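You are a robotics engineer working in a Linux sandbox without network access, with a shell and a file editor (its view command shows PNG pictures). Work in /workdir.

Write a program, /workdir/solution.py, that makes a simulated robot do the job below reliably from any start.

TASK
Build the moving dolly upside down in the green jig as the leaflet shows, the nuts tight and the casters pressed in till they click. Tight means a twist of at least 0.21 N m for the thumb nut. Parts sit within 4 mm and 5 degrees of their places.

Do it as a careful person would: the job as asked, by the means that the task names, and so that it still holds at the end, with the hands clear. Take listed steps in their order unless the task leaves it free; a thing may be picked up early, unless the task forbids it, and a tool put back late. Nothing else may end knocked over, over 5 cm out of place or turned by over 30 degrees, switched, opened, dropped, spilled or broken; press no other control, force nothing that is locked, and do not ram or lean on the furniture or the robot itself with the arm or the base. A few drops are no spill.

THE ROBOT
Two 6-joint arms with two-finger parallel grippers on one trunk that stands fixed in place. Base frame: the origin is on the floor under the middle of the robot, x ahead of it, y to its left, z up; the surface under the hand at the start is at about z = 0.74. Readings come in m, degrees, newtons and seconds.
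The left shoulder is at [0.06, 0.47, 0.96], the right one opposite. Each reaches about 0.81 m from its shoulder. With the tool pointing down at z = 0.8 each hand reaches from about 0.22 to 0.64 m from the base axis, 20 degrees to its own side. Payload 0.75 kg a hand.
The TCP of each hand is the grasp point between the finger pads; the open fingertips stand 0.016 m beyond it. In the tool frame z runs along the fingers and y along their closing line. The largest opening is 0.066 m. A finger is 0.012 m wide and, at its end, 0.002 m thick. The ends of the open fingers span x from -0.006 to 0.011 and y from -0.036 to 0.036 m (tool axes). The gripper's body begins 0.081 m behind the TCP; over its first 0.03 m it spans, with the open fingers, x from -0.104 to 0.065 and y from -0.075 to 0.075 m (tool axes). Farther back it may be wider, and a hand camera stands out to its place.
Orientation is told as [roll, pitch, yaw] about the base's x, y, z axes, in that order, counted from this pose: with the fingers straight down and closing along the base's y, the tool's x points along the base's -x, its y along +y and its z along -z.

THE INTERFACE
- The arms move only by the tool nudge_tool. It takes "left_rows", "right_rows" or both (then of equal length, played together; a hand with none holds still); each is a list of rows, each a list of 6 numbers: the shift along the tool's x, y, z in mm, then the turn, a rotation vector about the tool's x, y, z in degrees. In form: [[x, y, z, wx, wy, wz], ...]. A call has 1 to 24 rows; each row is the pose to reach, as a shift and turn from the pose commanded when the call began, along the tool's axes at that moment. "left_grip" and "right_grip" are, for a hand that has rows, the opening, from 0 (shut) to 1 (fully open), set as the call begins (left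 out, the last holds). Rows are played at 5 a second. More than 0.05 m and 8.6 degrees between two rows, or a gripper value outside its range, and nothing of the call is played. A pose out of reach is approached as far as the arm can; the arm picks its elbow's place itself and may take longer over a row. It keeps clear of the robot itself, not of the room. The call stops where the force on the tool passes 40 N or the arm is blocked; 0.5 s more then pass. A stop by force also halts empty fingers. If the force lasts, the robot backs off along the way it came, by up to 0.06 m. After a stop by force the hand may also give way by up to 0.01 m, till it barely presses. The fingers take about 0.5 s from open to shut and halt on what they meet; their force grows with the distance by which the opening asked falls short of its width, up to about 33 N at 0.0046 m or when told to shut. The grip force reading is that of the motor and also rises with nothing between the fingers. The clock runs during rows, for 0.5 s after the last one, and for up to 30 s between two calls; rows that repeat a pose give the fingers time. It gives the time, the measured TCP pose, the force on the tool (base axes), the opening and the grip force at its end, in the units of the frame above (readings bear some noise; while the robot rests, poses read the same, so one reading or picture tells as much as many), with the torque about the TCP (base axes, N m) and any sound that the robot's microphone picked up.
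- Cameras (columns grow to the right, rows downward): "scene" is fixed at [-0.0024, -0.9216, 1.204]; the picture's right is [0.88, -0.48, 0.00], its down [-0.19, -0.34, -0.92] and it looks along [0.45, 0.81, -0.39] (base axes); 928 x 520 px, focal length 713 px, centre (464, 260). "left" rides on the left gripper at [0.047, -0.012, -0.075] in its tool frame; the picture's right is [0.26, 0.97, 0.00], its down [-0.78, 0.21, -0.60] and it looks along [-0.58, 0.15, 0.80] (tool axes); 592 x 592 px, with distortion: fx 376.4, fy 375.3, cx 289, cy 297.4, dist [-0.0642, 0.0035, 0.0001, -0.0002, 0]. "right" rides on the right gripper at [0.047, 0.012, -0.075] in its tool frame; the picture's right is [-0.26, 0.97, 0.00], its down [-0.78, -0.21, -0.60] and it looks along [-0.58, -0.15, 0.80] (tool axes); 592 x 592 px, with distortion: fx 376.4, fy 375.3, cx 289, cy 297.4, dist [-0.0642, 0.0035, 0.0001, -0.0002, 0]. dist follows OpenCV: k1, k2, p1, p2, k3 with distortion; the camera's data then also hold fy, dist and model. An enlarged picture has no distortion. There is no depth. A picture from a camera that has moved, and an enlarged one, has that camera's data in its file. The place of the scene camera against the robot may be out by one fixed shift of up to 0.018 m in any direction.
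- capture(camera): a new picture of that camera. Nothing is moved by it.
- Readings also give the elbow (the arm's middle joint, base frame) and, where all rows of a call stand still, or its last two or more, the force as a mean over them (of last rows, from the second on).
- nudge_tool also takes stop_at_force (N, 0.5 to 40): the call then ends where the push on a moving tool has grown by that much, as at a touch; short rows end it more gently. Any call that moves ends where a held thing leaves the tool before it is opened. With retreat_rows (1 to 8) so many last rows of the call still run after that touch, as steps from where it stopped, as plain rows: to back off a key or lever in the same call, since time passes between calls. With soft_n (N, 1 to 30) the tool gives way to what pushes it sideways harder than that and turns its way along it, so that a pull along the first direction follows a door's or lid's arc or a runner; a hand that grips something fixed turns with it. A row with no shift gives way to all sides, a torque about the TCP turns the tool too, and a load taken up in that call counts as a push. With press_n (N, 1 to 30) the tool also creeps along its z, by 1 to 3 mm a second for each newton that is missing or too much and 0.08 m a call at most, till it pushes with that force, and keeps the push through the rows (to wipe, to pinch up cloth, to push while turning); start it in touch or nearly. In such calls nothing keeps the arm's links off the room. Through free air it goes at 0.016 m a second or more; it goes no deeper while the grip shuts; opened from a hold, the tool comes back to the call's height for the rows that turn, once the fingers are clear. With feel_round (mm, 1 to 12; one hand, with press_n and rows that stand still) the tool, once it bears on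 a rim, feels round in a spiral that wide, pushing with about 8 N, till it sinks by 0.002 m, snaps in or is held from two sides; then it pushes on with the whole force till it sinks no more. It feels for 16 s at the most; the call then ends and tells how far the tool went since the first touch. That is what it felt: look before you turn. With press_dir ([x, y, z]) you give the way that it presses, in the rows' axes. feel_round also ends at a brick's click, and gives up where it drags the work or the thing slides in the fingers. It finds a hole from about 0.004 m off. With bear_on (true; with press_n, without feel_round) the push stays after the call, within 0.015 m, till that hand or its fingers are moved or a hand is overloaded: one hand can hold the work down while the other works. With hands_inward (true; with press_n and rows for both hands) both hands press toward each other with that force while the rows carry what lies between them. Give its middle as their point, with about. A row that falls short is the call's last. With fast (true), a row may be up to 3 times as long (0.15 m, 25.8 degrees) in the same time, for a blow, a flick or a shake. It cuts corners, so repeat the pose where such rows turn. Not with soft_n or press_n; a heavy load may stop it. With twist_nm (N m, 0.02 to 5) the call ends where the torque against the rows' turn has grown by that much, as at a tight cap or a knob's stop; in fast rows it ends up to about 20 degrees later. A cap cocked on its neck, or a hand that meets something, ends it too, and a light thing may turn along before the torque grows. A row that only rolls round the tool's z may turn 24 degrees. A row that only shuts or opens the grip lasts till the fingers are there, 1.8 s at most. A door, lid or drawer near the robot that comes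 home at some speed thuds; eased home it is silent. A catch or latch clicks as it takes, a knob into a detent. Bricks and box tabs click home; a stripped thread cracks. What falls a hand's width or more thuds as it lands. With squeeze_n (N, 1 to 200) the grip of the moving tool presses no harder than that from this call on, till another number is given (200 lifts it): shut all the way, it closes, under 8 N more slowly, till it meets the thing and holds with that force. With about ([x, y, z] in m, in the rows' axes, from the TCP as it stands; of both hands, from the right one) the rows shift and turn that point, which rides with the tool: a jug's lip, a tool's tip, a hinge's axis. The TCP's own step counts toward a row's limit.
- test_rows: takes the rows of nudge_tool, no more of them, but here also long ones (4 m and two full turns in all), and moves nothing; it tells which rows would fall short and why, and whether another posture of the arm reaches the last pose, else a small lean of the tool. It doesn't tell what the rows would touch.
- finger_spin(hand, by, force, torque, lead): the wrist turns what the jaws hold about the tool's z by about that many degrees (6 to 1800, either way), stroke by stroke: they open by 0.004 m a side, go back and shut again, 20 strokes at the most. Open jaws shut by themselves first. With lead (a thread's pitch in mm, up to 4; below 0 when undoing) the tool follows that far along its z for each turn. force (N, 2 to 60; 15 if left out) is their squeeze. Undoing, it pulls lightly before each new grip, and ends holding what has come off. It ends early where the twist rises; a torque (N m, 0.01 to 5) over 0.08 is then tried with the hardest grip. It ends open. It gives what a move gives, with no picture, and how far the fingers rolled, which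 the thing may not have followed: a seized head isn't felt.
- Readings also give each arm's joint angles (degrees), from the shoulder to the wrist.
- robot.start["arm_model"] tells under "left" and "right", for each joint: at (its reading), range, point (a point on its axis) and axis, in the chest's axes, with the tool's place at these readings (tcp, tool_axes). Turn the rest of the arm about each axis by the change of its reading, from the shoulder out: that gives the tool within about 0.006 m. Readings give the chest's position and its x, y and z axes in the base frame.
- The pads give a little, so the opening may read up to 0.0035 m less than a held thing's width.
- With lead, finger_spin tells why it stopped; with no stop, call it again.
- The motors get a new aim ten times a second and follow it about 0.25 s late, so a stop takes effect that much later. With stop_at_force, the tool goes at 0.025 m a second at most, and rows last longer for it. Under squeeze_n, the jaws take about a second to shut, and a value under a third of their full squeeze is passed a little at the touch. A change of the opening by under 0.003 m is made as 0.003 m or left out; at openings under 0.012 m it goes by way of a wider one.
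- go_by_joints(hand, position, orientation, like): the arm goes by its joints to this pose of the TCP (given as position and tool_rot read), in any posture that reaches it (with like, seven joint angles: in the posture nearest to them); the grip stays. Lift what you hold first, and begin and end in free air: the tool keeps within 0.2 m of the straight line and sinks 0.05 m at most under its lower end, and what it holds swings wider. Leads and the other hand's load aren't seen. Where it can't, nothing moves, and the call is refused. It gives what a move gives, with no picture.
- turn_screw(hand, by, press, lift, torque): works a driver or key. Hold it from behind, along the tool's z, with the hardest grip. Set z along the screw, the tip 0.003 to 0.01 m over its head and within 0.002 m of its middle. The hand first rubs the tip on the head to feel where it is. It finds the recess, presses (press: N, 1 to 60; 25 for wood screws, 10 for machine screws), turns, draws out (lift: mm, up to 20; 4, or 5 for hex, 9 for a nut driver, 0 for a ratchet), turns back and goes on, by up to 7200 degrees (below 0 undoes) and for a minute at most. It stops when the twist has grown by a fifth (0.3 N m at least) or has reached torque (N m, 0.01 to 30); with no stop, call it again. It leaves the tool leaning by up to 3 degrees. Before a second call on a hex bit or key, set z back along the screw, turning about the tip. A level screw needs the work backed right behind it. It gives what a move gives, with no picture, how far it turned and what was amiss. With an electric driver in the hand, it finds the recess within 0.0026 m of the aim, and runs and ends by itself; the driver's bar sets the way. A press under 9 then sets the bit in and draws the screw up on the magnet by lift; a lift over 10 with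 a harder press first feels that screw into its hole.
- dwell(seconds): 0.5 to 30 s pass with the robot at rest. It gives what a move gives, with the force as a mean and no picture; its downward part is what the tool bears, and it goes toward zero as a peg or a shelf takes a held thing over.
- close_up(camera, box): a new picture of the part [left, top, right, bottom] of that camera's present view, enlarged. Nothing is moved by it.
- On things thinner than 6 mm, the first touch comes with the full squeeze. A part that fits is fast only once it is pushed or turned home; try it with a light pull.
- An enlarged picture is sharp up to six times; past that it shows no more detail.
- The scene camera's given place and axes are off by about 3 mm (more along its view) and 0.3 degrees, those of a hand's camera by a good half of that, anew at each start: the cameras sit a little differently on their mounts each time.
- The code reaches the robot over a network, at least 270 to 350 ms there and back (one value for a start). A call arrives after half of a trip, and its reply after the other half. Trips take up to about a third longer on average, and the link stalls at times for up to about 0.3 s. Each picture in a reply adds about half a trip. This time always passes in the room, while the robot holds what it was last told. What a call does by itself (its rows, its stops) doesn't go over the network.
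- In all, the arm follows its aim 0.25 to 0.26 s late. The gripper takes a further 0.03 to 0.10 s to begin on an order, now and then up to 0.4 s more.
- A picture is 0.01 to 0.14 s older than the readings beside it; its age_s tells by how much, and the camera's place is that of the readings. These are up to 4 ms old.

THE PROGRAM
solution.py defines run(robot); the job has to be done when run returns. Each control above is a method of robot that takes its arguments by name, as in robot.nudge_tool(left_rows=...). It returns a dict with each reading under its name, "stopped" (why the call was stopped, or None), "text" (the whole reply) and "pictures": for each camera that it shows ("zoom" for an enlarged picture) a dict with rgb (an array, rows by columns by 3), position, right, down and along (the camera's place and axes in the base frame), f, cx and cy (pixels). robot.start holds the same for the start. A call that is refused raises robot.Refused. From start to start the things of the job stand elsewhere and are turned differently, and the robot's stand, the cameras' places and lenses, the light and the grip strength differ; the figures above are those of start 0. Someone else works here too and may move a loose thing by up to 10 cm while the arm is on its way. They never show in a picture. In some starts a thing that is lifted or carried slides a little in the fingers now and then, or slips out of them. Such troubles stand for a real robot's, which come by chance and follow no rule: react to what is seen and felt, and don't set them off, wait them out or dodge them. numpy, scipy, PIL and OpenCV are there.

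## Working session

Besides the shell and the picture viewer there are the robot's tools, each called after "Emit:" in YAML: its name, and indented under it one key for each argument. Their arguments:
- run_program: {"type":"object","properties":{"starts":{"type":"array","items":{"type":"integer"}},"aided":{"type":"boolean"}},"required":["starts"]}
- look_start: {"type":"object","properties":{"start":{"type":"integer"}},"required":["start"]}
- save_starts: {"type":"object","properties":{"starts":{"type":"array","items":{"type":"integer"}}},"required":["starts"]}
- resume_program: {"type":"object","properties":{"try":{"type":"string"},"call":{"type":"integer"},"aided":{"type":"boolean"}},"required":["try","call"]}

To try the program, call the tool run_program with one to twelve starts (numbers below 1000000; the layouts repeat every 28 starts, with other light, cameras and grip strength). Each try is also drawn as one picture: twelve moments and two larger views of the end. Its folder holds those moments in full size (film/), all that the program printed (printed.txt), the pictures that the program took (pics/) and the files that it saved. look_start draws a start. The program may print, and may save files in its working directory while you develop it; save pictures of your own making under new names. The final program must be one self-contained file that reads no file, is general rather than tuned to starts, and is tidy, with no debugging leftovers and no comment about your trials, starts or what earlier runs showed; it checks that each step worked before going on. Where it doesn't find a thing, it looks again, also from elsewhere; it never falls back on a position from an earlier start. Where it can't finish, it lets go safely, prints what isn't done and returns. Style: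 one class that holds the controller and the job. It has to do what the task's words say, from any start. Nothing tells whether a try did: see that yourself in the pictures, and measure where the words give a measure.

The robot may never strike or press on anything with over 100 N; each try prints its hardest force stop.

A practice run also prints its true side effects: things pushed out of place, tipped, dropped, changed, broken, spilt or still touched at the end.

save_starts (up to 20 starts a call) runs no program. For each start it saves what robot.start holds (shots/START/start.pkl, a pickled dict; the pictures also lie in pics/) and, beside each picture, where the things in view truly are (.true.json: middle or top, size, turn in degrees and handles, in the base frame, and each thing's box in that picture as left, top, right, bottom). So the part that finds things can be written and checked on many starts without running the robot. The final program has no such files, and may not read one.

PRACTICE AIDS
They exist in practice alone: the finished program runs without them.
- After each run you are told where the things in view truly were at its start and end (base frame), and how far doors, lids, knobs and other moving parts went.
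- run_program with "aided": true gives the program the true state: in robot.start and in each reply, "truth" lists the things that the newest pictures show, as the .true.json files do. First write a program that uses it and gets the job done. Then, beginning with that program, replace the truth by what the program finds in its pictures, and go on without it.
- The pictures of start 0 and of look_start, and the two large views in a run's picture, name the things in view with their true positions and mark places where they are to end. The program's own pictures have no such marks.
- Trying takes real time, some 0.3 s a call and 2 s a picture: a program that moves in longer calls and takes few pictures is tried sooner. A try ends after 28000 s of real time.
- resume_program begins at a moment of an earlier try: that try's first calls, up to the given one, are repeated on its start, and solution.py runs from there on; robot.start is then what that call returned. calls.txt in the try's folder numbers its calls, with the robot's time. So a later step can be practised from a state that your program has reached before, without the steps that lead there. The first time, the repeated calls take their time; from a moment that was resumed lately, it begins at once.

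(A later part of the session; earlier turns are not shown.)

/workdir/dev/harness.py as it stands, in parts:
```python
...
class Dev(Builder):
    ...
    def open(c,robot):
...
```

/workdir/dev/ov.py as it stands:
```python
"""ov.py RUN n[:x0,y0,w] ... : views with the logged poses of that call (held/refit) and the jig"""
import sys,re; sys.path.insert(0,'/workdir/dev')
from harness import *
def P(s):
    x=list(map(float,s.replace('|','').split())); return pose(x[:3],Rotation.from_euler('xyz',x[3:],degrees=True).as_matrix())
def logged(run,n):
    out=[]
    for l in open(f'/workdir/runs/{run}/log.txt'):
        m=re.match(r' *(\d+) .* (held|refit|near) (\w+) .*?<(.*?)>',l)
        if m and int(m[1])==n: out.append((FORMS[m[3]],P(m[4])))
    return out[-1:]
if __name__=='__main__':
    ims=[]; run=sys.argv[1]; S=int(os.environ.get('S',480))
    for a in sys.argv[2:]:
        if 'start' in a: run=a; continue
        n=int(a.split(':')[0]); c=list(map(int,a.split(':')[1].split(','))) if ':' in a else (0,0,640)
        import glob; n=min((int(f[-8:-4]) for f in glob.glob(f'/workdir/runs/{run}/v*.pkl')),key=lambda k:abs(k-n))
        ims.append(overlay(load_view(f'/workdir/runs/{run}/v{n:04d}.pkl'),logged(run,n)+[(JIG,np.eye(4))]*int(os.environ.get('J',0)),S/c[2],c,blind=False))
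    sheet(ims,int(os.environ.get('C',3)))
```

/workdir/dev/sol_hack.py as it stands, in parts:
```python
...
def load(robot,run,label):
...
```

```bash
cd /workdir; W=190 dev/lg 039_start41 | awk '$1>=350 && $1<=490' | grep -v -E 'follow|over' | head -120
```

```text
350 716s refit washer 0.71 191 <-76.8 -98.2 52.7 | -0.1 -0.1 45.1> [0.0 0.9 0.1 | -0.00 -0.20 -0.02]
350 716s offset 0.63 679 [-0.4 0.1 0.3 | 0.04 0.09 -0.02]
350 716s laid washer [0.2 0.5 0.4 | -0.05 -0.18 0.07]
350 716s DONE washer
350 716s MARK lay_washers call 350
350 716s plans 8.38 8.38 False 0
350 716s fetch nut right <2.2 -6.8 15.4 | 180.0 30.0 -72.0> 27.70 <77.7 101.7 68.6 | 0.0 0.0 0.0>
352 724s refit nut 0.73 232 <134.4 -203.1 7.4 | 0.1 0.3 -20.5> [0.1 0.8 0.3 | 0.20 -0.03 -1.65]
356 731s closed 26.20 31.90 [-0.9 0.3 -0.0 | 0.14 -0.05 0.12]
358 733s held nut 26.20 0.79 162 <133.3 -202.6 33.1 | 0.1 -0.1 -20.3> [1.1 0.1 -0.1 | -0.27 -0.60 -0.09]
358 733s bring 0.90 <77.7 101.7 68.6 | 0.0 0.0 -72.0>
360 739s held nut 26.20 0.80 161 <76.0 103.5 96.6 | -0.4 -0.3 -71.6> [-0.3 -0.1 -0.1 | -0.13 0.28 0.18]
360 739s offset 0.58 347 [1.7 0.5 1.0 | 0.06 -0.18 -0.27]
364 745s held nut 25.80 0.77 163 <80.1 102.8 75.0 | -0.7 -0.4 -71.8> [-0.0 -0.1 -0.0 | -0.96 0.94 0.38]
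364 745s tap [0. 0. 0.] [-0.42  0.68] -0.16 0.00
368 751s held nut 25.80 0.79 166 <78.8 102.5 77.1 | 0.8 0.9 -71.2> [-0.1 0.0 0.0 | 0.61 0.14 0.99]
368 751s tap [ 0.38 -0.5   0.  ] [-0.7  -0.44] -2.22 0.00
372 758s held nut 25.80 0.78 163 <79.8 100.8 75.0 | 0.2 0.2 -72.0> [0.0 -0.0 -0.0 | -0.06 -0.02 0.05]
372 758s tap [ 1.13 -0.01  0.  ] [ 1.37 -0.13] -0.18 0.00
376 764s held nut 25.80 0.79 164 <79.1 101.1 71.8 | 0.3 0.3 -71.9> [0.0 0.0 -0.0 | 0.08 0.09 0.32]
376 764s tap [-0.15 -1.39 -0.  ] [ 0.8  -0.67] 3.09 0.00
378 769s sweep left <1.5 0.0 12.5 | 180.0 -35.0 180.0> [-340. -468.]
381 779s refit nut 0.78 238 <78.8 101.3 68.7 | 0.3 0.0 -71.9> [1.1 -0.3 0.1 | 0.12 -0.24 0.12]
381 779s offset 0.61 317 [1.1 -0.1 0.2 | 0.09 -0.06 -0.28]
381 779s NUT [ 77.79 101.46  68.52] in tool <15.4 -0.4 36.8 | 145.5 1.2 -88.8>
386 794s refit nut 0.75 239 <79.4 99.7 68.4 | 0.1 0.1 -64.3> [0.6 -1.7 0.2 | 0.12 -0.07 7.61]
386 794s offset 0.55 375 [1.3 -1.5 0.5 | 0.50 -0.41 -0.13]
386 794s NUT [ 78.13 101.21  67.86] in tool <1.1 -1.0 12.7 | 145.1 -3.2 -94.8>
389 806s refit nut 0.76 243 <79.9 100.1 67.8 | 0.2 0.2 -55.7> [0.5 0.4 -0.1 | 0.32 -0.09 8.55]
389 806s offset 0.55 372 [1.7 -1.2 0.5 | 0.52 -0.44 -0.13]
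389 806s NUT [ 78.18 101.29  67.37] in tool <1.3 -0.5 12.3 | 146.0 -8.2 -101.9>
392 819s refit nut 0.79 237 <79.9 100.5 67.4 | 0.1 0.1 -47.6> [0.0 0.4 -0.0 | 0.11 -0.05 8.10]
392 819s offset 0.57 377 [1.8 -0.9 0.3 | 0.18 -0.22 -0.27]
392 819s NUT [ 78.11 101.36  67.05] in tool <1.7 0.7 13.2 | 147.2 -12.5 -108.7>
395 830s refit nut 0.79 238 <79.8 100.6 67.1 | 0.1 0.0 -37.6> [-0.2 0.1 0.2 | 0.11 -0.08 10.01]
395 830s offset 0.56 378 [1.4 -0.7 0.4 | 0.16 -0.20 -0.30]
395 830s NUT [ 78.39 101.3   66.67] in tool <1.0 0.3 12.9 | 149.7 -17.9 -117.4>
398 842s refit nut 0.76 238 <79.8 99.9 66.4 | 0.2 0.0 -28.4> [0.0 -0.7 -0.3 | 0.18 -0.11 9.18]
398 842s offset 0.52 371 [1.5 -1.3 0.3 | 0.25 -0.24 -0.21]
398 842s NUT [ 78.32 101.18  66.09] in tool <2.5 -1.1 12.5 | 152.3 -22.3 -125.9>
401 854s refit nut 0.78 243 <79.9 99.8 66.0 | 0.2 0.0 -18.7> [0.1 -0.1 0.0 | 0.22 -0.05 9.70]
401 854s offset 0.51 375 [1.4 -1.5 0.4 | 0.24 -0.19 -0.21]
401 854s NUT [ 78.51 101.27  65.53] in tool <1.8 -0.0 12.4 | 156.7 -26.7 -135.7>
402 860s   >> nudge_tool stopped in row 21 (left hand): the force on the tool passed its limit at 40 N (the readings are from after the stop); the commanded pose is now the measured one
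405 867s refit nut 0.27 235 <80.2 101.6 65.2 | 0.2 -0.3 -22.2> [0.3 1.8 -0.3 | 0.10 -0.31 -3.50]
405 867s offset 0.10 366 [1.3 -0.5 0.5 | 0.00 -0.00 0.02]
405 867s NUT [ 80.22 101.63  65.22] in tool <3.5 0.8 13.9 | 154.8 -25.1 -131.7>
405 867s TROUBLE the nut is not on its stud
415 894s near nut 0.74 <79.9 101.7 72.8 | 1.0 -2.3 -14.0>
415 894s sweep left <1.5 0.0 12.5 | 180.0 -40.0 180.0> [-340. -468.]
418 905s refit nut 0.69 228 <79.6 101.7 72.6 | 0.6 -1.5 -11.6> [-0.2 -0.0 -0.2 | 0.26 -1.63 2.45]
418 905s offset 0.09 303 [0.8 0.3 0.4 | 0.01 -0.02 -0.02]
418 905s NUT [ 79.63 101.7   72.62] in tool <19.4 0.8 34.6 | 157.4 -31.7 -142.4>
423 920s refit nut 0.70 238 <80.5 100.6 72.4 | 0.3 -1.8 -1.4> [0.8 -1.1 0.2 | 0.10 -1.79 10.18]
423 920s offset 0.07 403 [-0.8 0.6 -0.2 | 0.03 0.00 -0.03]
423 920s NUT [ 80.48 100.6   72.37] in tool <1.1 -1.0 13.4 | 163.6 -35.0 -153.7>
426 933s refit nut 0.71 243 <80.8 100.2 71.8 | -0.1 -1.7 7.5> [0.3 -0.4 -0.1 | 0.03 -1.75 8.86]
426 933s offset 0.07 403 [-0.7 0.5 -0.2 | 0.01 0.01 -0.02]
426 933s NUT [ 80.8  100.16  71.84] in tool <1.9 -0.1 13.2 | 170.2 -37.1 -164.5>
429 945s refit nut 0.71 241 <80.9 100.7 71.3 | -0.2 -1.8 18.6> [0.1 0.5 -0.1 | 0.25 -1.80 11.10]
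429 945s offset 0.08 406 [-1.0 0.6 -0.2 | 0.05 0.01 -0.01]
429 945s NUT [ 80.87 100.69  71.26] in tool <1.7 0.0 12.9 | 178.7 -38.2 -178.2>
432 956s refit nut 0.68 238 <80.7 100.8 71.0 | -0.7 -1.7 32.9> [-0.1 0.1 0.2 | 0.15 -1.84 14.32]
432 956s offset 0.08 406 [-0.2 0.4 0.1 | 0.03 -0.00 -0.00]
432 956s NUT [ 80.72 100.81  70.97] in tool <1.1 -0.4 12.6 | -170.4 -37.2 163.5>
435 969s refit nut 0.70 242 <81.0 100.6 70.2 | -1.1 -1.4 46.4> [0.3 -0.2 -0.3 | 0.10 -1.78 13.44]
435 969s offset 0.08 405 [-0.2 0.0 0.0 | 0.03 0.00 -0.01]
435 969s NUT [ 81.   100.64  70.2 ] in tool <1.9 -0.1 12.7 | -160.8 -33.7 147.7>
438 980s refit nut 0.69 236 <80.8 101.3 69.4 | -0.5 -1.8 27.2> [-0.2 0.6 -0.4 | 0.71 -1.75 -19.20]
438 980s offset 0.07 399 [-0.5 0.4 0.0 | 0.05 0.01 -0.01]
438 980s NUT [ 80.79 101.27  69.38] in tool <1.8 1.1 13.2 | -174.8 -37.9 171.5>
441 993s refit nut 0.68 246 <80.9 100.1 69.3 | -0.0 -1.8 7.4> [0.2 -1.2 0.3 | 0.51 -1.73 -19.81]
441 993s offset 0.07 398 [-0.4 -0.0 -0.2 | 0.02 0.01 -0.01]
441 993s NUT [ 80.94 100.08  69.27] in tool <2.3 -1.1 12.6 | 170.1 -37.0 -164.4>
444 1005s refit nut 0.67 239 <80.7 100.5 69.0 | 1.0 -1.7 -4.4> [-0.3 0.4 0.2 | 1.02 -1.64 -11.77]
444 1005s offset 0.07 407 [-0.9 1.1 -0.5 | -0.05 -0.01 0.01]
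444 1005s NUT [ 80.67 100.49  69.04] in tool <1.2 1.2 13.3 | 162.2 -34.2 -150.2>
447 1017s refit nut 0.69 245 <80.7 99.1 68.8 | 1.0 -1.9 6.6> [0.0 -1.4 0.2 | 1.08 -1.89 11.02]
447 1017s offset 0.07 398 [-0.7 0.3 -0.2 | 0.04 0.01 -0.02]
447 1017s NUT [80.69 99.14 68.83] in tool <2.0 -2.0 11.9 | 170.2 -36.9 -163.0>
448 1023s   >> nudge_tool stopped in row 12 (left hand): the torque grew by the amount asked; the commanded pose is now the measured one
451 1028s refit nut 0.69 244 <80.8 98.4 68.9 | 1.0 -2.0 14.4> [0.1 -0.7 0.2 | 1.32 -1.75 7.80]
451 1028s offset 0.07 401 [-0.2 -0.1 0.2 | 0.02 0.01 0.01]
451 1028s NUT [80.79 98.39 68.86] in tool <1.9 -0.9 12.2 | 176.2 -37.8 -172.9>
453 1031s step 0.06 26.50
454 1032s step 0.17 25.80
455 1034s step 0.34 25.80
456 1035s step 0.35 25.80
457 1036s step 0.42 26.20
460 1039s refit nut 0.68 224 <81.1 98.2 68.3 | 0.8 -1.6 3.8> [0.4 -0.2 -0.5 | 1.07 -1.47 -10.56]
460 1039s offset 0.06 318 [-0.8 0.0 -0.3 | -0.01 0.01 0.03]
460 1039s NUT [81.14 98.15 68.33] in tool <14.5 -0.6 30.8 | -172.8 -37.2 169.2>
460 1039s TROUBLE the nut is not on its stud
471 1069s near nut 0.60 <81.4 98.0 69.5 | 0.8 -2.8 12.3>
471 1069s plans 2.58 2.58 False 0
471 1069s fetch nut left <-1.1 3.3 13.2 | 180.0 20.0 108.0> 27.70 <77.7 101.7 68.6 | 0.0 0.0 0.0>
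474 1080s refit nut 0.67 243 <80.4 97.7 68.7 | 1.5 -2.4 2.4> [-1.0 -0.3 -0.8 | 0.67 0.49 -9.85]
478 1088s closed 27.90 31.90 [-0.6 0.3 -0.2 | 0.10 0.12 -0.06]
480 1090s held nut 27.90 0.71 173 <75.4 99.6 77.8 | 3.6 -3.7 4.3> [0.5 0.3 -0.5 | 0.82 -2.32 2.28]
480 1090s bring 0.20 <77.7 101.7 68.6 | 0.0 0.0 36.0>
481 1092s   >> nudge_tool stopped in row 5 (left hand): the force on the tool passed its limit at 40 N (the readings are from after the stop); the commanded pose is now the measured one
482 1093s TROUBLE the left arm was stopped: stopped in row 5 (left hand): the force on the tool passed its limit at 40 N (the readings are from after the stop); the commanded pose is now the
484 1097s held nut 28.60 0.67 187 <67.7 98.0 110.2 | 9.2 -9.1 5.9> [2.0 -2.6 -3.0 | 3.65 -7.04 -3.62]
484 1097s bring 2.04 <157.1 265.9 7.3 | 0.0 0.0 27.0>
485 1100s   >> nudge_tool stopped in row 8 (left hand): the arm was blocked; the commanded pose is now the measured one
486 1101s TROUBLE the left arm was stopped: stopped in row 8 (left hand): the arm was blocked; the commanded pose is now the measured one
```

```bash
cd /workdir; for r in 039_start26 039_start40 039_start44 039_start30; do echo "== $r"; W=170 dev/lg $r 'sweep|TROUBLE|DONE nut|force on'; done; grep -h sweep runs/03[59]_*/log.txt | sed -E 's/.*sweep //' | sort | uniq -c | sort -rn | head -30
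```

```text
== 039_start26
508 1137s sweep left <1.5 0.0 12.5 | 180.0 -30.0 180.0> [-340. -468.]
510 1148s   >> nudge_tool stopped in row 21 (left hand): the force on the tool passed its limit at 40 N (the readings are from after the stop); the commanded pose is now 
511 1149s TROUBLE the left arm was stopped: stopped in row 21 (left hand): the force on the tool passed its limit at 40 N (the readings are from after the stop); the comm
520 1174s sweep left <1.5 0.0 12.5 | 180.0 -35.0 180.0> [-340. -468.]
586 1406s DONE nut
603 1443s sweep right <-0.0 0.0 12.5 | 180.0 0.0 180.0> [-140. -456.]
639 1548s DONE nut
656 1581s sweep right <-0.0 0.0 12.5 | 180.0 0.0 180.0> [-164. -480.]
687 1680s DONE nut
704 1713s sweep right <-0.0 0.0 12.5 | 180.0 0.0 180.0> [-152. -468.]
739 1811s DONE nut
== 039_start40
386 765s sweep left <1.5 0.0 12.5 | 180.0 -40.0 180.0> [-344. -460.]
471 1025s   >> nudge_tool stopped in row 11 (left hand): the force on the tool passed its limit at 52 N (the readings are from after the stop); the commanded pose is now 
472 1027s TROUBLE the left arm was stopped: stopped in row 11 (left hand): the force on the tool passed its limit at 52 N (the readings are from after the stop); the comm
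483 1054s sweep left <1.5 0.0 12.5 | 180.0 -35.0 180.0> [-348. -460.]
498 1083s DONE nut
515 1121s sweep right <-0.0 0.0 12.5 | 180.0 0.0 180.0> [-136. -452.]
549 1221s DONE nut
567 1260s sweep right <-0.0 0.0 12.5 | 180.0 0.0 180.0> [-164. -480.]
605 1368s DONE nut
622 1407s sweep right <-0.0 0.0 12.5 | 180.0 0.0 180.0> [-152. -468.]
660 1516s DONE nut
== 039_start44
106 239s TROUBLE the right arm was stopped: stopped in row 5 (right hand): the held thing left the tool; the commanded pose is now the measured one
362 748s sweep left <1.5 0.0 12.5 | 180.0 -30.0 180.0> [-340. -468.]
369 767s TROUBLE the nut is not on its stud
419 881s sweep left <1.5 0.0 12.5 | 180.0 -30.0 180.0> [-340. -468.]
424 888s   >> nudge_tool stopped in row 1 (left hand): the force on the tool passed its limit at 40 N (the readings are from after the stop); the commanded pose is now th
426 892s   >> nudge_tool stopped in row 4 (left hand): the force on the tool passed its limit at 40 N (the readings are from after the stop); the commanded pose is now th
427 893s TROUBLE the left arm was stopped: stopped in row 4 (left hand): the force on the tool passed its limit at 40 N (the readings are from after the stop); the comman
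429 896s   >> nudge_tool stopped in row 5 (left hand): the force on the tool passed its limit at 40 N (the readings are from after the stop); the commanded pose is now th
430 897s TROUBLE the left arm was stopped: stopped in row 5 (left hand): the force on the tool passed its limit at 40 N (the readings are from after the stop); the comman
441 925s sweep left <1.5 0.0 12.5 | 180.0 -35.0 180.0> [-340. -468.]
525 1187s DONE nut
546 1231s sweep right <-0.0 0.0 12.5 | 180.0 0.0 180.0> [-140. -456.]
579 1327s DONE nut
599 1365s sweep right <-0.0 0.0 12.5 | 180.0 0.0 180.0> [-168. -484.]
630 1455s DONE nut
647 1489s sweep right <-0.0 0.0 12.5 | 180.0 0.0 180.0> [-156. -472.]
685 1599s DONE nut
== 039_start30
348 661s sweep left <1.5 0.0 12.5 | 180.0 -40.0 180.0> [-344. -460.]
356 686s TROUBLE the nut is not on its stud
366 712s sweep left <1.5 0.0 12.5 | 180.0 -35.0 180.0> [-348. -460.]
462 975s DONE nut
479 1009s sweep right <-0.0 0.0 12.5 | 180.0 0.0 180.0> [-136. -452.]
510 1101s DONE nut
527 1134s sweep right <-0.0 0.0 12.5 | 180.0 0.0 180.0> [-164. -480.]
562 1232s DONE nut
578 1262s sweep right <-0.0 0.0 12.5 | 180.0 0.0 180.0> [-152. -468.]
611 1354s DONE nut
     11 right <-0.0 0.0 12.5 | 180.0 0.0 180.0> [-164. -480.]
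     11 right <-0.0 0.0 12.5 | 180.0 0.0 180.0> [-152. -468.]
      8 right <-0.0 0.0 12.5 | 180.0 0.0 180.0> [-136. -452.]
      7 right <-0.0 0.0 12.5 | 180.0 0.0 180.0> [-140. -456.]
      6 left <1.5 0.0 12.5 | 180.0 -40.0 180.0> [-340. -468.]
      6 left <1.5 0.0 12.5 | 180.0 -35.0 180.0> [-340. -468.]
      5 right <-0.0 0.0 12.5 | 180.0 0.0 180.0> [-168. -484.]
      5 right <-0.0 0.0 12.5 | 180.0 0.0 180.0> [-156. -472.]
      5 left <1.5 0.0 12.5 | 180.0 -40.0 180.0> [-344. -464.]
      4 right <-0.0 0.0 12.5 | 180.0 0.0 180.0> [-148. -464.]
      3 right <-0.0 0.0 12.5 | 180.0 0.0 180.0> [-160. -476.]
      3 left <1.5 0.0 12.5 | 180.0 -40.0 180.0> [-344. -460.]
      3 left <1.5 0.0 12.5 | 180.0 -30.0 180.0> [-340. -468.]
      2 right <-0.0 0.0 12.5 | 180.0 0.0 180.0> [-144. -460.]
      2 right <-0.0 0.0 12.5 | 180.0 0.0 180.0> [-132. -448.]
      2 left <1.5 0.0 12.5 | 180.0 -35.0 180.0> [-348. -460.]
      2 left <1.5 0.0 12.5 | 180.0 -35.0 180.0> [-344. -464.]
      2 left <1.5 0.0 12.5 | 180.0 -30.0 180.0> [-344. -464.]
      1 right <1.5 0.0 12.5 | 180.0 -20.0 180.0> [-252. -400.]
      1 left <1.5 0.0 12.5 | 180.0 -40.0 180.0> [-340. -464.]
      1 left <1.5 0.0 12.5 | 180.0 -35.0 180.0> [-340. -464.]
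      1 left <1.5 0.0 12.5 | 180.0 -35.0 180.0> [-336. -460.]
      1 left <-0.0 0.0 12.5 | 180.0 0.0 180.0> [-244. -560.]
```

```bash
cd /workdir; S=420 C=3 J=1 python3 dev/ov.py 039_start41 398 401 405 415 418 423
```

```text
(no output)
```

View /workdir/m.png

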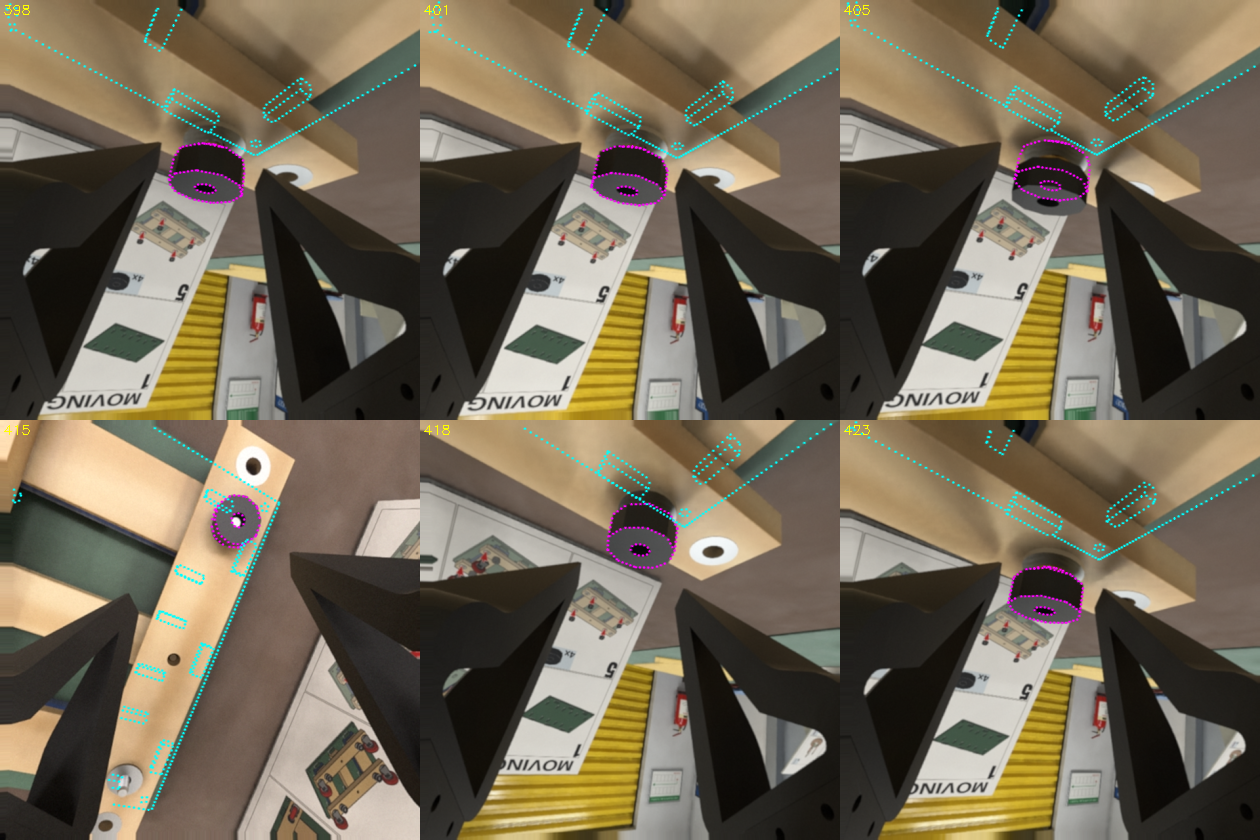

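```bash
cd /workdir; cat > dev/t12.py <<'EOF'
import sys,pickle,numpy as np
np.set_printoptions(precision=1,suppress=True,linewidth=200)
def show(run,a,b,arm='left'):
    print(run)
    for n,c,k,r in pickle.load(open(f'/workdir/runs/{run}/calls.pkl','rb')):
        if a<=n<=b and c!='capture':
            print(n,c[:5],len(k.get(arm+'_rows',[])),'grip',k.get(arm+'_grip') and round(k.get(arm+'_grip'),2),'F',np.array(r[arm+'_ft_force']),'T',np.round(np.array(r[arm+'_ft_torque'])*10,1),'q',np.array(r[arm+'_joint angles'])[[0,1,3,4,5,6]],'p',np.array(r[arm+'_position'])*1000,'w %.1f'%(r[arm+'_width']*1000),(r['stopped'] or '')[:20])
if __name__=='__main__':
    show(sys.argv[1],int(sys.argv[2]),int(sys.argv[3]),*sys.argv[4:])
EOF
python3 dev/t12.py 039_start41 379 406; python3 dev/t12.py 039_start26 507 513;  python3 dev/t12.py 039_start40 465 474; python3 dev/t12.py 039_start44 419 431
```

```text
039_start41
379 nudge 0 grip None F [-0.2 -0.4  0.2] T [ 0.4 -0.1  0. ] q [-10.1 -35.6 124.9  -0.2  85.3  -0.2] p [ 249.6  504.4 1043.6] w 63.9 
380 nudge 21 grip 0.64 F [-12.6  17.7   1.2] T [ 0.5  1.2 -0.8] q [ 53.8  65.3  28.2 -31.7  77.6  80. ] p [514.2  22.5 844.4] w 41.8 
382 nudge 4 grip None F [-2.6  5.1  2.9] T [ 1.   1.6 -0.1] q [ 52.9  64.2  32.5 -30.3  73.   82. ] p [519.2  23.8 831.3] w 41.8 
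383 nudge 4 grip None F [-10.3  15.4   2.8] T [0.4 1.3 0.3] q [ 53.7  66.8  31.2 -32.3  73.9  82.6] p [515.   24.2 813.3] w 41.8 
384 nudge 21 grip 0.0 F [-14.8   8.7   2.5] T [ 0.7 -0.5  2.1] q [ 32.9  68.5  27.9  36.9  75.5 -80.4] p [527.3  29.5 822.2] w 25.8 
385 nudge 21 grip 0.64 F [-14.   19.    2.8] T [ 0.6 -0.5 -1.8] q [ 53.8  67.8  28.9 -32.4  75.   82.1] p [516.4  22.4 816. ] w 42.2 
387 nudge 21 grip 0.0 F [-19.   11.8   2.3] T [-0.5  0.1  2.2] q [ 33.1  68.8  26.9  37.1  75.7 -79.7] p [526.6  25.9 824.8] w 25.8 
388 nudge 21 grip 0.64 F [-13.4  19.    3. ] T [ 0.7 -0.6 -1.7] q [ 53.6  68.1  28.4 -32.2  75.   81.6] p [517.4  22.5 815.3] w 42.2 
390 nudge 21 grip 0.0 F [-18.7  11.2   1.9] T [-1.  -0.2  1.7] q [ 33.1  69.3  26.1  37.1  76.4 -79.3] p [526.4  26.8 824.2] w 25.8 
391 nudge 21 grip 0.64 F [-12.4  19.4   2.1] T [ 0.6 -0.7 -1.7] q [ 53.7  68.8  26.8 -32.1  75.9  81.3] p [517.8  21.6 815.8] w 42.2 
393 nudge 21 grip 0.0 F [-19.8  12.4   1.4] T [-1.9 -0.5  2.1] q [ 33.1  68.7  27.5  36.9  75.4 -79.2] p [526.7  27.3 822.2] w 25.8 
394 nudge 21 grip 0.64 F [-13.9  18.3   3.1] T [ 0.5 -1.3 -1.6] q [ 53.6  67.8  28.9 -32.1  74.6  82.1] p [517.   22.1 814.9] w 42.2 
396 nudge 21 grip 0.0 F [-14.9   9.9   1.6] T [-1.5  0.   2.2] q [ 33.   69.4  25.9  36.8  76.5 -79.1] p [527.3  27.6 823.6] w 26.2 
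397 nudge 21 grip 0.64 F [-12.5  18.7   2.3] T [ 0.5 -1.  -1.5] q [ 53.6  68.   28.6 -32.4  74.9  82. ] p [517.9  23.1 814.7] w 42.2 
399 nudge 21 grip 0.0 F [-18.5  11.4   2.8] T [-0.3 -0.5  1.3] q [ 33.1  69.3  26.1  36.9  76.3 -79. ] p [526.9  26.9 823.3] w 25.8 
400 nudge 21 grip 0.64 F [-6.7 10.6  1.8] T [ 1.5  0.1 -1.2] q [ 53.6  68.1  28.5 -32.2  74.6  82. ] p [517.9  21.9 813.8] w 42.2 
402 nudge 21 grip 0.0 F [-5.8  4.  -0.6] T [-2.3 -1.7  0.7] q [ 33.2  69.3  24.4  36.5  77.4 -79.1] p [526.8  25.6 830.9] w 26.5 stopped in row 21 (l
403 go_by 0 grip None F [-29.3  19.8   1.9] T [-1.5 -2.2 -0.7] q [ 33.3  69.   24.1  36.2  77.9 -79.1] p [526.8  25.9 835.7] w 26.5 
404 nudge 22 grip 0.64 F [-12.6  17.5   3. ] T [ 0.5 -0.3 -1.5] q [ 53.5  68.1  28.4 -32.6  74.8  82.4] p [518.9  23.2 815.2] w 42.2 
406 nudge 2 grip 0.79 F [-13.   17.9   4.5] T [ 0.1 -1.  -0.8] q [ 53.7  68.5  27.6 -32.4  75.3  82.4] p [518.1  22.  815.6] w 52.4 
039_start26
507 nudge 0 grip None F [-0.3 -1.   0.9] T [ 0.1  0.2 -0.3] q [ -9.8 -35.7 124.9  -0.2  85.4   0.3] p [ 249.4  503.6 1043.7] w 63.8 
508 nudge 0 grip None F [-0.6 -0.8  0.1] T [-0.2 -0.2 -0.2] q [ -9.8 -35.7 124.9  -0.2  85.4   0.3] p [ 249.4  503.6 1043.7] w 63.8 
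509 nudge 0 grip None F [-0.7 -0.3  1.1] T [-0.2 -0.2  0.3] q [ -9.8 -35.7 124.9  -0.2  85.4   0.3] p [ 249.4  503.6 1043.7] w 63.8 
510 nudge 21 grip 0.64 F [0.6 1.4 0.1] T [-0.7  0.8  0.3] q [ 53.1  66.4  19.1 -26.3  81.8  75.7] p [514.8  11.2 874.9] w 41.8 stopped in row 21 (l
511 go_by 0 grip None F [-13.2  17.3   6.1] T [-1.4 -0.4  0.5] q [ 53.1  65.9  16.7 -26.3  83.1  75.2] p [516.    9.5 893.5] w 41.8 
512 nudge 21 grip None F [ 6.5 -1.7  3.6] T [ 0.6 -0.1  1.2] q [ -9.7 -35.2 124.9   0.   84.8   0.3] p [ 252.3  503.  1042.4] w 41.8 
513 nudge 0 grip None F [ 5.6 -1.1  2.4] T [ 0.2 -0.2  0.8] q [ -9.9 -35.3 125.    0.   84.8   0.2] p [ 251.5  503.3 1041.9] w 41.8 
039_start40
465 nudge 2 grip None F [-20.7  17.4  10.3] T [ 0.9 -4.   4.2] q [ 39.6  47.5  73.3  29.6  28.  -43.1] p [514.7  33.5 804.3] w 24.6 
466 nudge 2 grip None F [-23.   18.3  10.7] T [ 1.4 -4.6  4.8] q [ 38.4  48.6  71.1  33.5  32.2 -51. ] p [515.6  34.  804.5] w 24.6 
467 nudge 2 grip None F [-19.4  16.1   8.9] T [ 1.  -2.8  4.8] q [ 37.3  49.4  69.6  36.9  35.4 -58.1] p [516.1  34.7 805. ] w 24.6 
468 nudge 2 grip None F [-22.3  17.5   8.8] T [ 1.4 -3.7  4.7] q [ 36.1  51.1  65.9  38.2  41.  -63.2] p [517.7  35.7 805.3] w 24.6 
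469 nudge 2 grip None F [-22.8  18.2   8.1] T [-0.8 -2.1  6. ] q [ 35.1  52.8  62.7  39.4  45.6 -68. ] p [518.6  36.6 805.5] w 24.6 
470 nudge 2 grip None F [-23.6  24.9  14.3] T [ 0.2 -3.8  1.2] q [ 33.6  54.3  59.6  39.9  51.1 -73.1] p [520.3  44.7 805.6] w 11.7 
471 nudge 17 grip 0.64 F [ 4.9 -4.4  1.2] T [-0.4  1.3 -0.8] q [ 42.7  46.4  74.9 -18.7  25.5  25. ] p [539.1  65.6 804.9] w 41.4 stopped in row 11 (l
472 go_by 0 grip None F [-0.2  0.9 -0.9] T [-0.8 -0.2 -0.4] q [ 42.6  46.4  74.9 -18.7  25.4  25. ] p [539.7  65.8 805.3] w 38.4 
473 nudge 2 grip 0.73 F [1.  0.3 1.2] T [ 1.1  1.3 -0.2] q [ 42.3  46.4  74.9 -19.1  25.5  25.2] p [542.2  68.8 805. ] w 48.3 
474 nudge 9 grip None F [ 8.3 -7.9 -4.9] T [ 0.  -1.  -0.9] q [ 42.9  36.3  84.3 -19.   26.8  25.6] p [514.4  86.9 849.5] w 48.5 
039_start44
419 nudge 6 grip None F [ 1.9 -4.7 -4.3] T [-1.9  0.2  0.2] q [ 54.4  49.8  59.9 -41.6  51.3  79.4] p [510.2  19.7 854.9] w 41.5 
420 nudge 6 grip 0.64 F [-11.2  12.8   0.3] T [-0.1 -1.   1.2] q [ 53.   63.   27.1 -26.3  78.1  75.9] p [511.4  14.5 866.9] w 41.5 
422 nudge 4 grip None F [-11.7  16.7  -0.1] T [-0.6 -0.1 -0.9] q [ 52.   62.9  30.4 -24.7  74.   77.1] p [515.9  16.1 848.5] w 41.5 
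423 nudge 4 grip None F [-15.3  21.    4.4] T [-0.2  0.9 -1. ] q [ 52.5  67.3  24.8 -26.3  76.3  77. ] p [517.8  13.9 834.8] w 41.5 
424 nudge 21 grip 0.0 F [ 4.6 -6.8  1.5] T [ 0.4 -0.1  0.6] q [ 52.6  67.   23.  -26.2  77.4  77.1] p [519.2  11.7 847.5] w 14.5 stopped in row 1 (le
425 go_by 0 grip None F [ 2.3 -3.6  2. ] T [ 1.   0.5 -0.2] q [ 52.6  66.8  22.3 -26.5  77.7  76.9] p [520.8  11.1 854. ] w 14.5 
426 nudge 4 grip 0.64 F [-2.8  4.4  0.5] T [-0.4 -1.1 -0.1] q [ 52.5  67.   23.6 -26.1  76.2  76.7] p [520.6   9.9 844.9] w 42.3 stopped in row 4 (le
427 go_by 0 grip None F [-20.1  24.7   3.6] T [-0.6 -1.   0.8] q [ 52.5  66.4  22.1 -25.9  77.2  76.4] p [521.8   7.9 859.9] w 42.3 
428 nudge 2 grip 0.79 F [ 4.1 -5.1  1.1] T [ 1.   1.1 -0.5] q [ 52.5  67.1  22.6 -26.2  76.7  76.5] p [521.4   9.6 849.1] w 52.5 
429 nudge 9 grip None F [  7.8 -10.5  -0.4] T [ 1.9  0.1 -0.2] q [ 53.2  66.3  20.5 -26.   79.6  76.1] p [514.4   5.4 868.7] w 52.5 stopped in row 5 (le
430 go_by 0 grip None F [-4.8  6.4 -1.8] T [-0.7  0.1 -0.1] q [ 53.2  66.2  21.8 -26.   79.   76.4] p [513.4   6.8 862.2] w 52.5 
431 nudge 2 grip 0.95 F [-18.5  24.6   5.9] T [-0.3 -1.2  0.9] q [ 53.2  65.2  18.3 -26.   81.   75.8] p [516.1   4.1 892.2] w 62.3 
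```

```bash
cd /workdir; W=170 dev/lg 039_start44 | awk '$1>=343 && $1<=424' | grep -v -E 'over|bring|plans' | head -70; W=170 dev/lg 039_start30 | awk '$1>=345 && $1<=368' | grep -v -E 'over|bring|plans'; W=120 dev/lg 039_start40 'step|NUT' | awk '$1>=445 && $1<=500'
```

```text
343 707s refit washer 0.72 193 <-78.2 -99.4 52.4 | -0.1 -0.4 89.9> [0.0 -0.1 0.1 | 0.29 -0.10 0.04]
343 707s offset 0.65 855 [-0.0 -0.1 0.2 | 0.09 -0.01 -0.05]
343 707s laid washer [-0.8 0.0 0.3 | 0.32 -0.11 0.00]
343 707s DONE washer
343 707s MARK lay_washers call 343
343 707s fetch nut left <-4.6 3.3 12.8 | 180.0 30.0 144.0> 27.70 <77.3 99.3 68.6 | 0.0 0.0 0.0>
347 719s refit nut 0.67 108 <-152.9 -83.4 7.5 | -0.2 0.2 -11.1> [1.5 -0.7 0.2 | -0.08 -0.08 0.10]
348 722s follow [3.1 2.8 -0.7 | -0.16 0.08 0.12]
349 723s follow [0.9 0.1 1.5 | -0.02 0.04 0.31]
350 725s follow [-0.4 0.8 -0.9 | 0.24 -0.10 -0.04]
351 727s closed 26.10 28.40 [0.4 -0.5 0.9 | -0.23 0.11 -0.05]
353 729s held nut 26.10 0.76 159 <-155.1 -81.3 28.1 | 1.0 0.7 -11.1> [-0.1 -0.2 1.4 | 0.04 -0.34 0.32]
356 738s held nut 26.10 0.76 159 <79.7 101.8 98.7 | 0.2 0.2 0.5> [-0.2 0.1 -0.1 | 0.23 0.30 0.39]
356 738s offset 0.56 392 [0.1 0.2 0.6 | 0.10 -0.10 0.09]
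357 740s follow [0.6 1.9 -0.1 | -0.08 0.22 0.17]
358 742s follow [0.2 0.2 -1.4 | 0.08 -0.09 0.29]
360 744s held nut 26.10 0.75 158 <77.9 99.9 71.2 | 0.0 -0.5 0.4> [0.0 0.0 0.1 | -0.02 -0.29 0.34]
360 744s tap [0. 0. 0.] [0.51 0.38] 3.29 0.00
362 748s sweep left <1.5 0.0 12.5 | 180.0 -30.0 180.0> [-340. -468.]
364 751s refit nut 0.79 243 <79.4 98.4 69.7 | 0.1 -0.2 -0.3> [2.1 -0.9 1.1 | 0.15 -0.16 -0.33]
364 751s offset 0.57 306 [1.9 -0.9 0.8 | 0.10 -0.13 -0.02]
364 751s NUT [77.52 99.34 68.84] in tool <12.2 -5.2 32.2 | 168.1 -27.3 -156.3>
365 754s follow [2.7 1.6 -0.1 | -0.08 -0.05 0.79]
366 755s follow [-1.7 2.9 -4.0 | 0.37 0.67 -0.30]
369 767s refit nut 0.10 242 <80.2 98.1 70.3 | 0.0 0.1 12.0> [0.8 -0.3 1.1 | 0.02 0.14 12.33]
369 767s offset 0.55 316 [3.0 -0.5 -0.0 | 0.24 -0.28 -0.24]
369 767s NUT [77.21 98.61 70.32] in tool <10.3 3.1 32.1 | 176.9 -30.8 -171.3>
369 767s TROUBLE the nut is not on its stud
380 795s near nut 0.00 None
380 795s seek nut 0.77 <77.3 56.5 59.7 | 179.9 -0.1 9.0>
380 795s fetch nut left <-9.4 -6.8 -12.6 | 0.0 -50.0 -144.0> 27.70 <-18.7 333.1 13.8 | 90.0 0.0 -75.0>
383 812s refit nut 0.72 316 <76.9 58.0 59.8 | 179.8 -0.2 9.5> [-0.4 1.5 0.1 | -0.10 -0.09 0.54]
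384 814s follow [-0.2 -0.4 17.2 | -0.87 -0.46 -0.21]
385 816s follow [0.3 -0.1 3.7 | 0.08 -0.37 0.03]
386 818s follow [-1.0 -0.2 0.9 | -0.30 0.32 0.11]
387 819s closed 25.80 28.10 [1.5 0.1 -0.3 | 0.21 -0.37 0.02]
389 821s held nut 25.80 0.71 227 <77.5 57.9 83.5 | -178.7 -1.0 8.7> [-0.4 -0.7 0.6 | 0.48 -0.70 -0.78]
392 829s held nut 25.80 0.71 230 <-14.0 356.3 58.9 | -94.8 38.3 101.9> [0.1 0.1 -1.2 | -0.35 -3.23 0.06]
393 831s follow [0.6 -2.0 15.0 | -1.20 -0.71 -0.05]
397 837s near nut 0.45 <-17.0 363.9 12.3 | -83.3 50.4 114.5>
397 837s fetch nut left <-6.1 -4.5 11.9 | 180.0 40.0 -144.0> 27.70 <77.3 99.3 68.6 | 0.0 0.0 0.0>
400 845s refit nut 0.63 188 <-16.0 364.4 12.1 | -86.2 62.5 109.3> [0.9 0.5 -0.3 | -10.59 -6.03 -2.73]
401 847s follow [0.7 -2.7 12.5 | -0.70 -0.84 -0.16]
402 849s follow [-0.8 1.9 1.6 | 0.18 0.09 0.01]
403 851s follow [-0.2 -0.1 0.8 | -0.19 -0.01 -0.27]
404 853s closed 26.70 27.90 [0.1 0.0 -1.0 | 0.17 0.12 0.29]
406 855s held nut 26.40 0.76 179 <-16.5 363.7 41.2 | -91.6 60.6 105.3> [-0.8 0.2 1.3 | 2.38 -2.05 -0.07]
409 864s held nut 26.40 0.79 175 <77.2 98.8 114.3 | 0.2 -1.0 -36.7> [0.5 0.1 -0.1 | 0.09 -0.38 -0.80]
409 864s offset 0.50 264 [1.3 1.4 1.0 | 0.20 0.04 -0.17]
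410 866s follow [-1.6 -2.8 17.0 | -0.71 -0.66 -0.22]
411 868s follow [-1.2 -0.6 4.1 | -0.12 -0.05 -0.29]
413 870s held nut 26.40 0.75 176 <79.5 101.2 74.8 | 0.2 -0.2 -36.1> [0.3 0.0 -0.1 | 0.03 -0.10 -0.07]
413 870s tap [0. 0. 0.] [0.5  1.02] 0.01 0.00
414 873s follow [0.0 1.1 0.6 | -0.09 -0.14 0.22]
415 875s follow [-0.2 0.1 0.4 | 0.03 -0.16 -0.16]
417 877s held nut 26.40 0.76 179 <78.1 99.6 71.5 | 0.0 0.0 -36.4> [-0.1 -0.1 0.1 | -0.12 0.09 -0.15]
417 877s tap [-0.21 -0.47 -0.  ] [ 0.26 -1.11] 3.29 0.00
419 881s sweep left <1.5 0.0 12.5 | 180.0 -30.0 180.0> [-340. -468.]
421 883s refit nut 0.79 227 <80.3 98.6 69.8 | 0.1 -0.1 -36.2> [3.0 -0.7 1.2 | 0.05 -0.12 -0.16]
421 883s offset 0.56 266 [2.7 1.3 0.9 | 0.14 -0.13 -0.43]
421 883s NUT [77.59 97.33 68.84] in tool <19.6 0.3 54.2 | 154.8 -17.2 -120.2>
422 886s follow [-0.9 0.1 16.2 | -0.70 -0.82 -0.25]
423 887s follow [1.2 -1.7 13.1 | -1.06 -0.53 0.11]
424 888s   >> nudge_tool stopped in row 1 (left hand): the force on the tool passed its limit at 40 N (the readings are from after the stop); the commanded pose is now th
346 657s held nut 27.40 0.78 165 <77.3 99.2 70.6 | 0.1 0.1 0.1> [-0.0 -0.0 0.0 | 0.08 -0.01 0.19]
346 657s tap [-0.24 -0.41 -0.  ] [-0.6  -1.24] 4.52 0.00
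348 661s sweep left <1.5 0.0 12.5 | 180.0 -40.0 180.0> [-344. -460.]
351 672s refit nut 0.78 234 <78.8 98.6 69.1 | -0.0 -0.2 -0.6> [1.6 -1.9 0.5 | -0.03 -0.22 -0.63]
351 672s offset 0.60 297 [1.7 -1.1 0.5 | 0.02 -0.19 -0.13]
351 672s NUT [77.13 99.64 68.54] in tool <17.4 -1.7 34.9 | 166.8 -37.9 -159.1>
352 674s follow [0.1 1.8 0.7 | -0.14 0.15 0.33]
353 676s follow [1.9 -0.8 2.3 | 0.00 -0.32 -0.36]
356 686s refit nut 0.20 219 <82.9 103.8 68.7 | 0.3 -3.5 4.5> [4.1 5.2 0.1 | 0.41 -3.49 5.12]
356 686s offset 0.17 384 [0.9 -1.5 0.0 | -0.09 -0.03 -0.02]
356 686s NUT [ 82.92 103.8   68.74] in tool <-4.5 3.7 12.4 | 170.9 -35.5 -165.5>
356 686s TROUBLE the nut is not on its stud
366 712s near nut 0.76 <78.4 99.3 69.7 | 0.0 -0.5 23.7>
366 712s sweep left <1.5 0.0 12.5 | 180.0 -35.0 180.0> [-348. -460.]
445 981s NUT [ 79.56 100.89  61.53] in tool <1.8 0.9 12.5 | 151.9 -29.0 -132.1>
449 995s NUT [ 78.93 100.76  61.32] in tool <0.7 -1.7 11.2 | 153.9 -31.4 -137.1>
451 998s step 0.26 27.60
452 1000s step 0.25 27.10
453 1001s step 0.17 26.50
454 1002s step 0.25 26.00
455 1003s step 0.20 25.80
456 1005s step 0.19 25.80
457 1006s step 0.34 26.00
458 1007s step 0.33 26.50
459 1008s step 0.22 26.90
460 1010s step 0.23 27.10
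461 1011s step -0.03 26.50
462 1012s step -0.00 25.80
463 1013s step 0.10 25.10
464 1015s step 0.17 24.60
465 1016s step 0.08 24.60
466 1017s step 0.07 24.60
467 1018s step 0.18 24.60
468 1020s step 0.12 24.60
469 1021s step 0.34 24.60
470 1022s step -0.15 11.70
486 1065s NUT [ 79.07 100.47  61.68] in tool <16.8 2.3 39.0 | 147.5 -13.6 -110.3>
492 1075s NUT [78.38 99.83 62.16] in tool <2.2 0.1 13.3 | 147.5 -14.1 -111.2>
494 1078s step 0.25 26.00
495 1080s step 0.59 26.00
498 1083s NUT [ 79.22 100.94  61.43] in tool <13.9 -1.7 33.1 | 149.9 -18.2 -118.7>
```

```bash
cd /workdir; cat > dev/t13.py <<'EOF'
import sys,pickle,glob,numpy as np
R=[]
for f in glob.glob('/workdir/runs/03[59]_*/calls.pkl'):
    for n,c,k,r in pickle.load(open(f,'rb')):
        for a in('left','right'):
            if c=='nudge_tool' and a+'_rows' in k:
                R.append((r[a+'_joint angles'][3],np.linalg.norm(r[a+'_ft_force']),'twist_nm' in k))
                if r['stopped'] and 'force on' in r['stopped']: print(f.split('/')[3],n,a,'elbow',r[a+'_joint angles'][3],'twist' in str(k.keys()))
R=np.array(R)
for lo,hi in zip([10,20,25,30,35,40,50,60,80],[20,25,30,35,40,50,60,80,170]):
    m=(R[:,0]>=lo)&(R[:,0]<hi)
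    if m.any(): print(lo,hi,m.sum(),'not stroke',(m&(R[:,2]==0)).sum(),np.percentile(R[m,1],[50,90,99,100]).round(1))
EOF
python3 dev/t13.py
```

```text
039_start44 424 left elbow 23.0 True
039_start44 426 left elbow 23.6 False
039_start44 429 left elbow 20.5 False
039_start41 402 left elbow 24.4 True
039_start41 481 left elbow 41.4 False
035_start43 582 left elbow 26.2 True
039_start26 510 left elbow 19.1 False
039_start40 471 left elbow 74.9 False
035_start36 538 left elbow 74.5 False
10 20 6 not stroke 6 [10.  25.  30.7 31.3]
20 25 22 not stroke 19 [14.3 23.4 28.9 29.6]
25 30 223 not stroke 134 [21.9 23.8 33.2 40.2]
30 35 491 not stroke 297 [22.1 24.3 26.6 34.9]
35 40 372 not stroke 259 [21.1 24.  29.3 34.9]
40 50 1270 not stroke 1150 [16.3 22.8 26.4 33.6]
50 60 2805 not stroke 2753 [15.2 20.  22.3 37.2]
60 80 2958 not stroke 2851 [13.6 17.7 23.2 33.9]
80 170 6649 not stroke 6508 [ 8.2 12.3 15.3 29.5]
```

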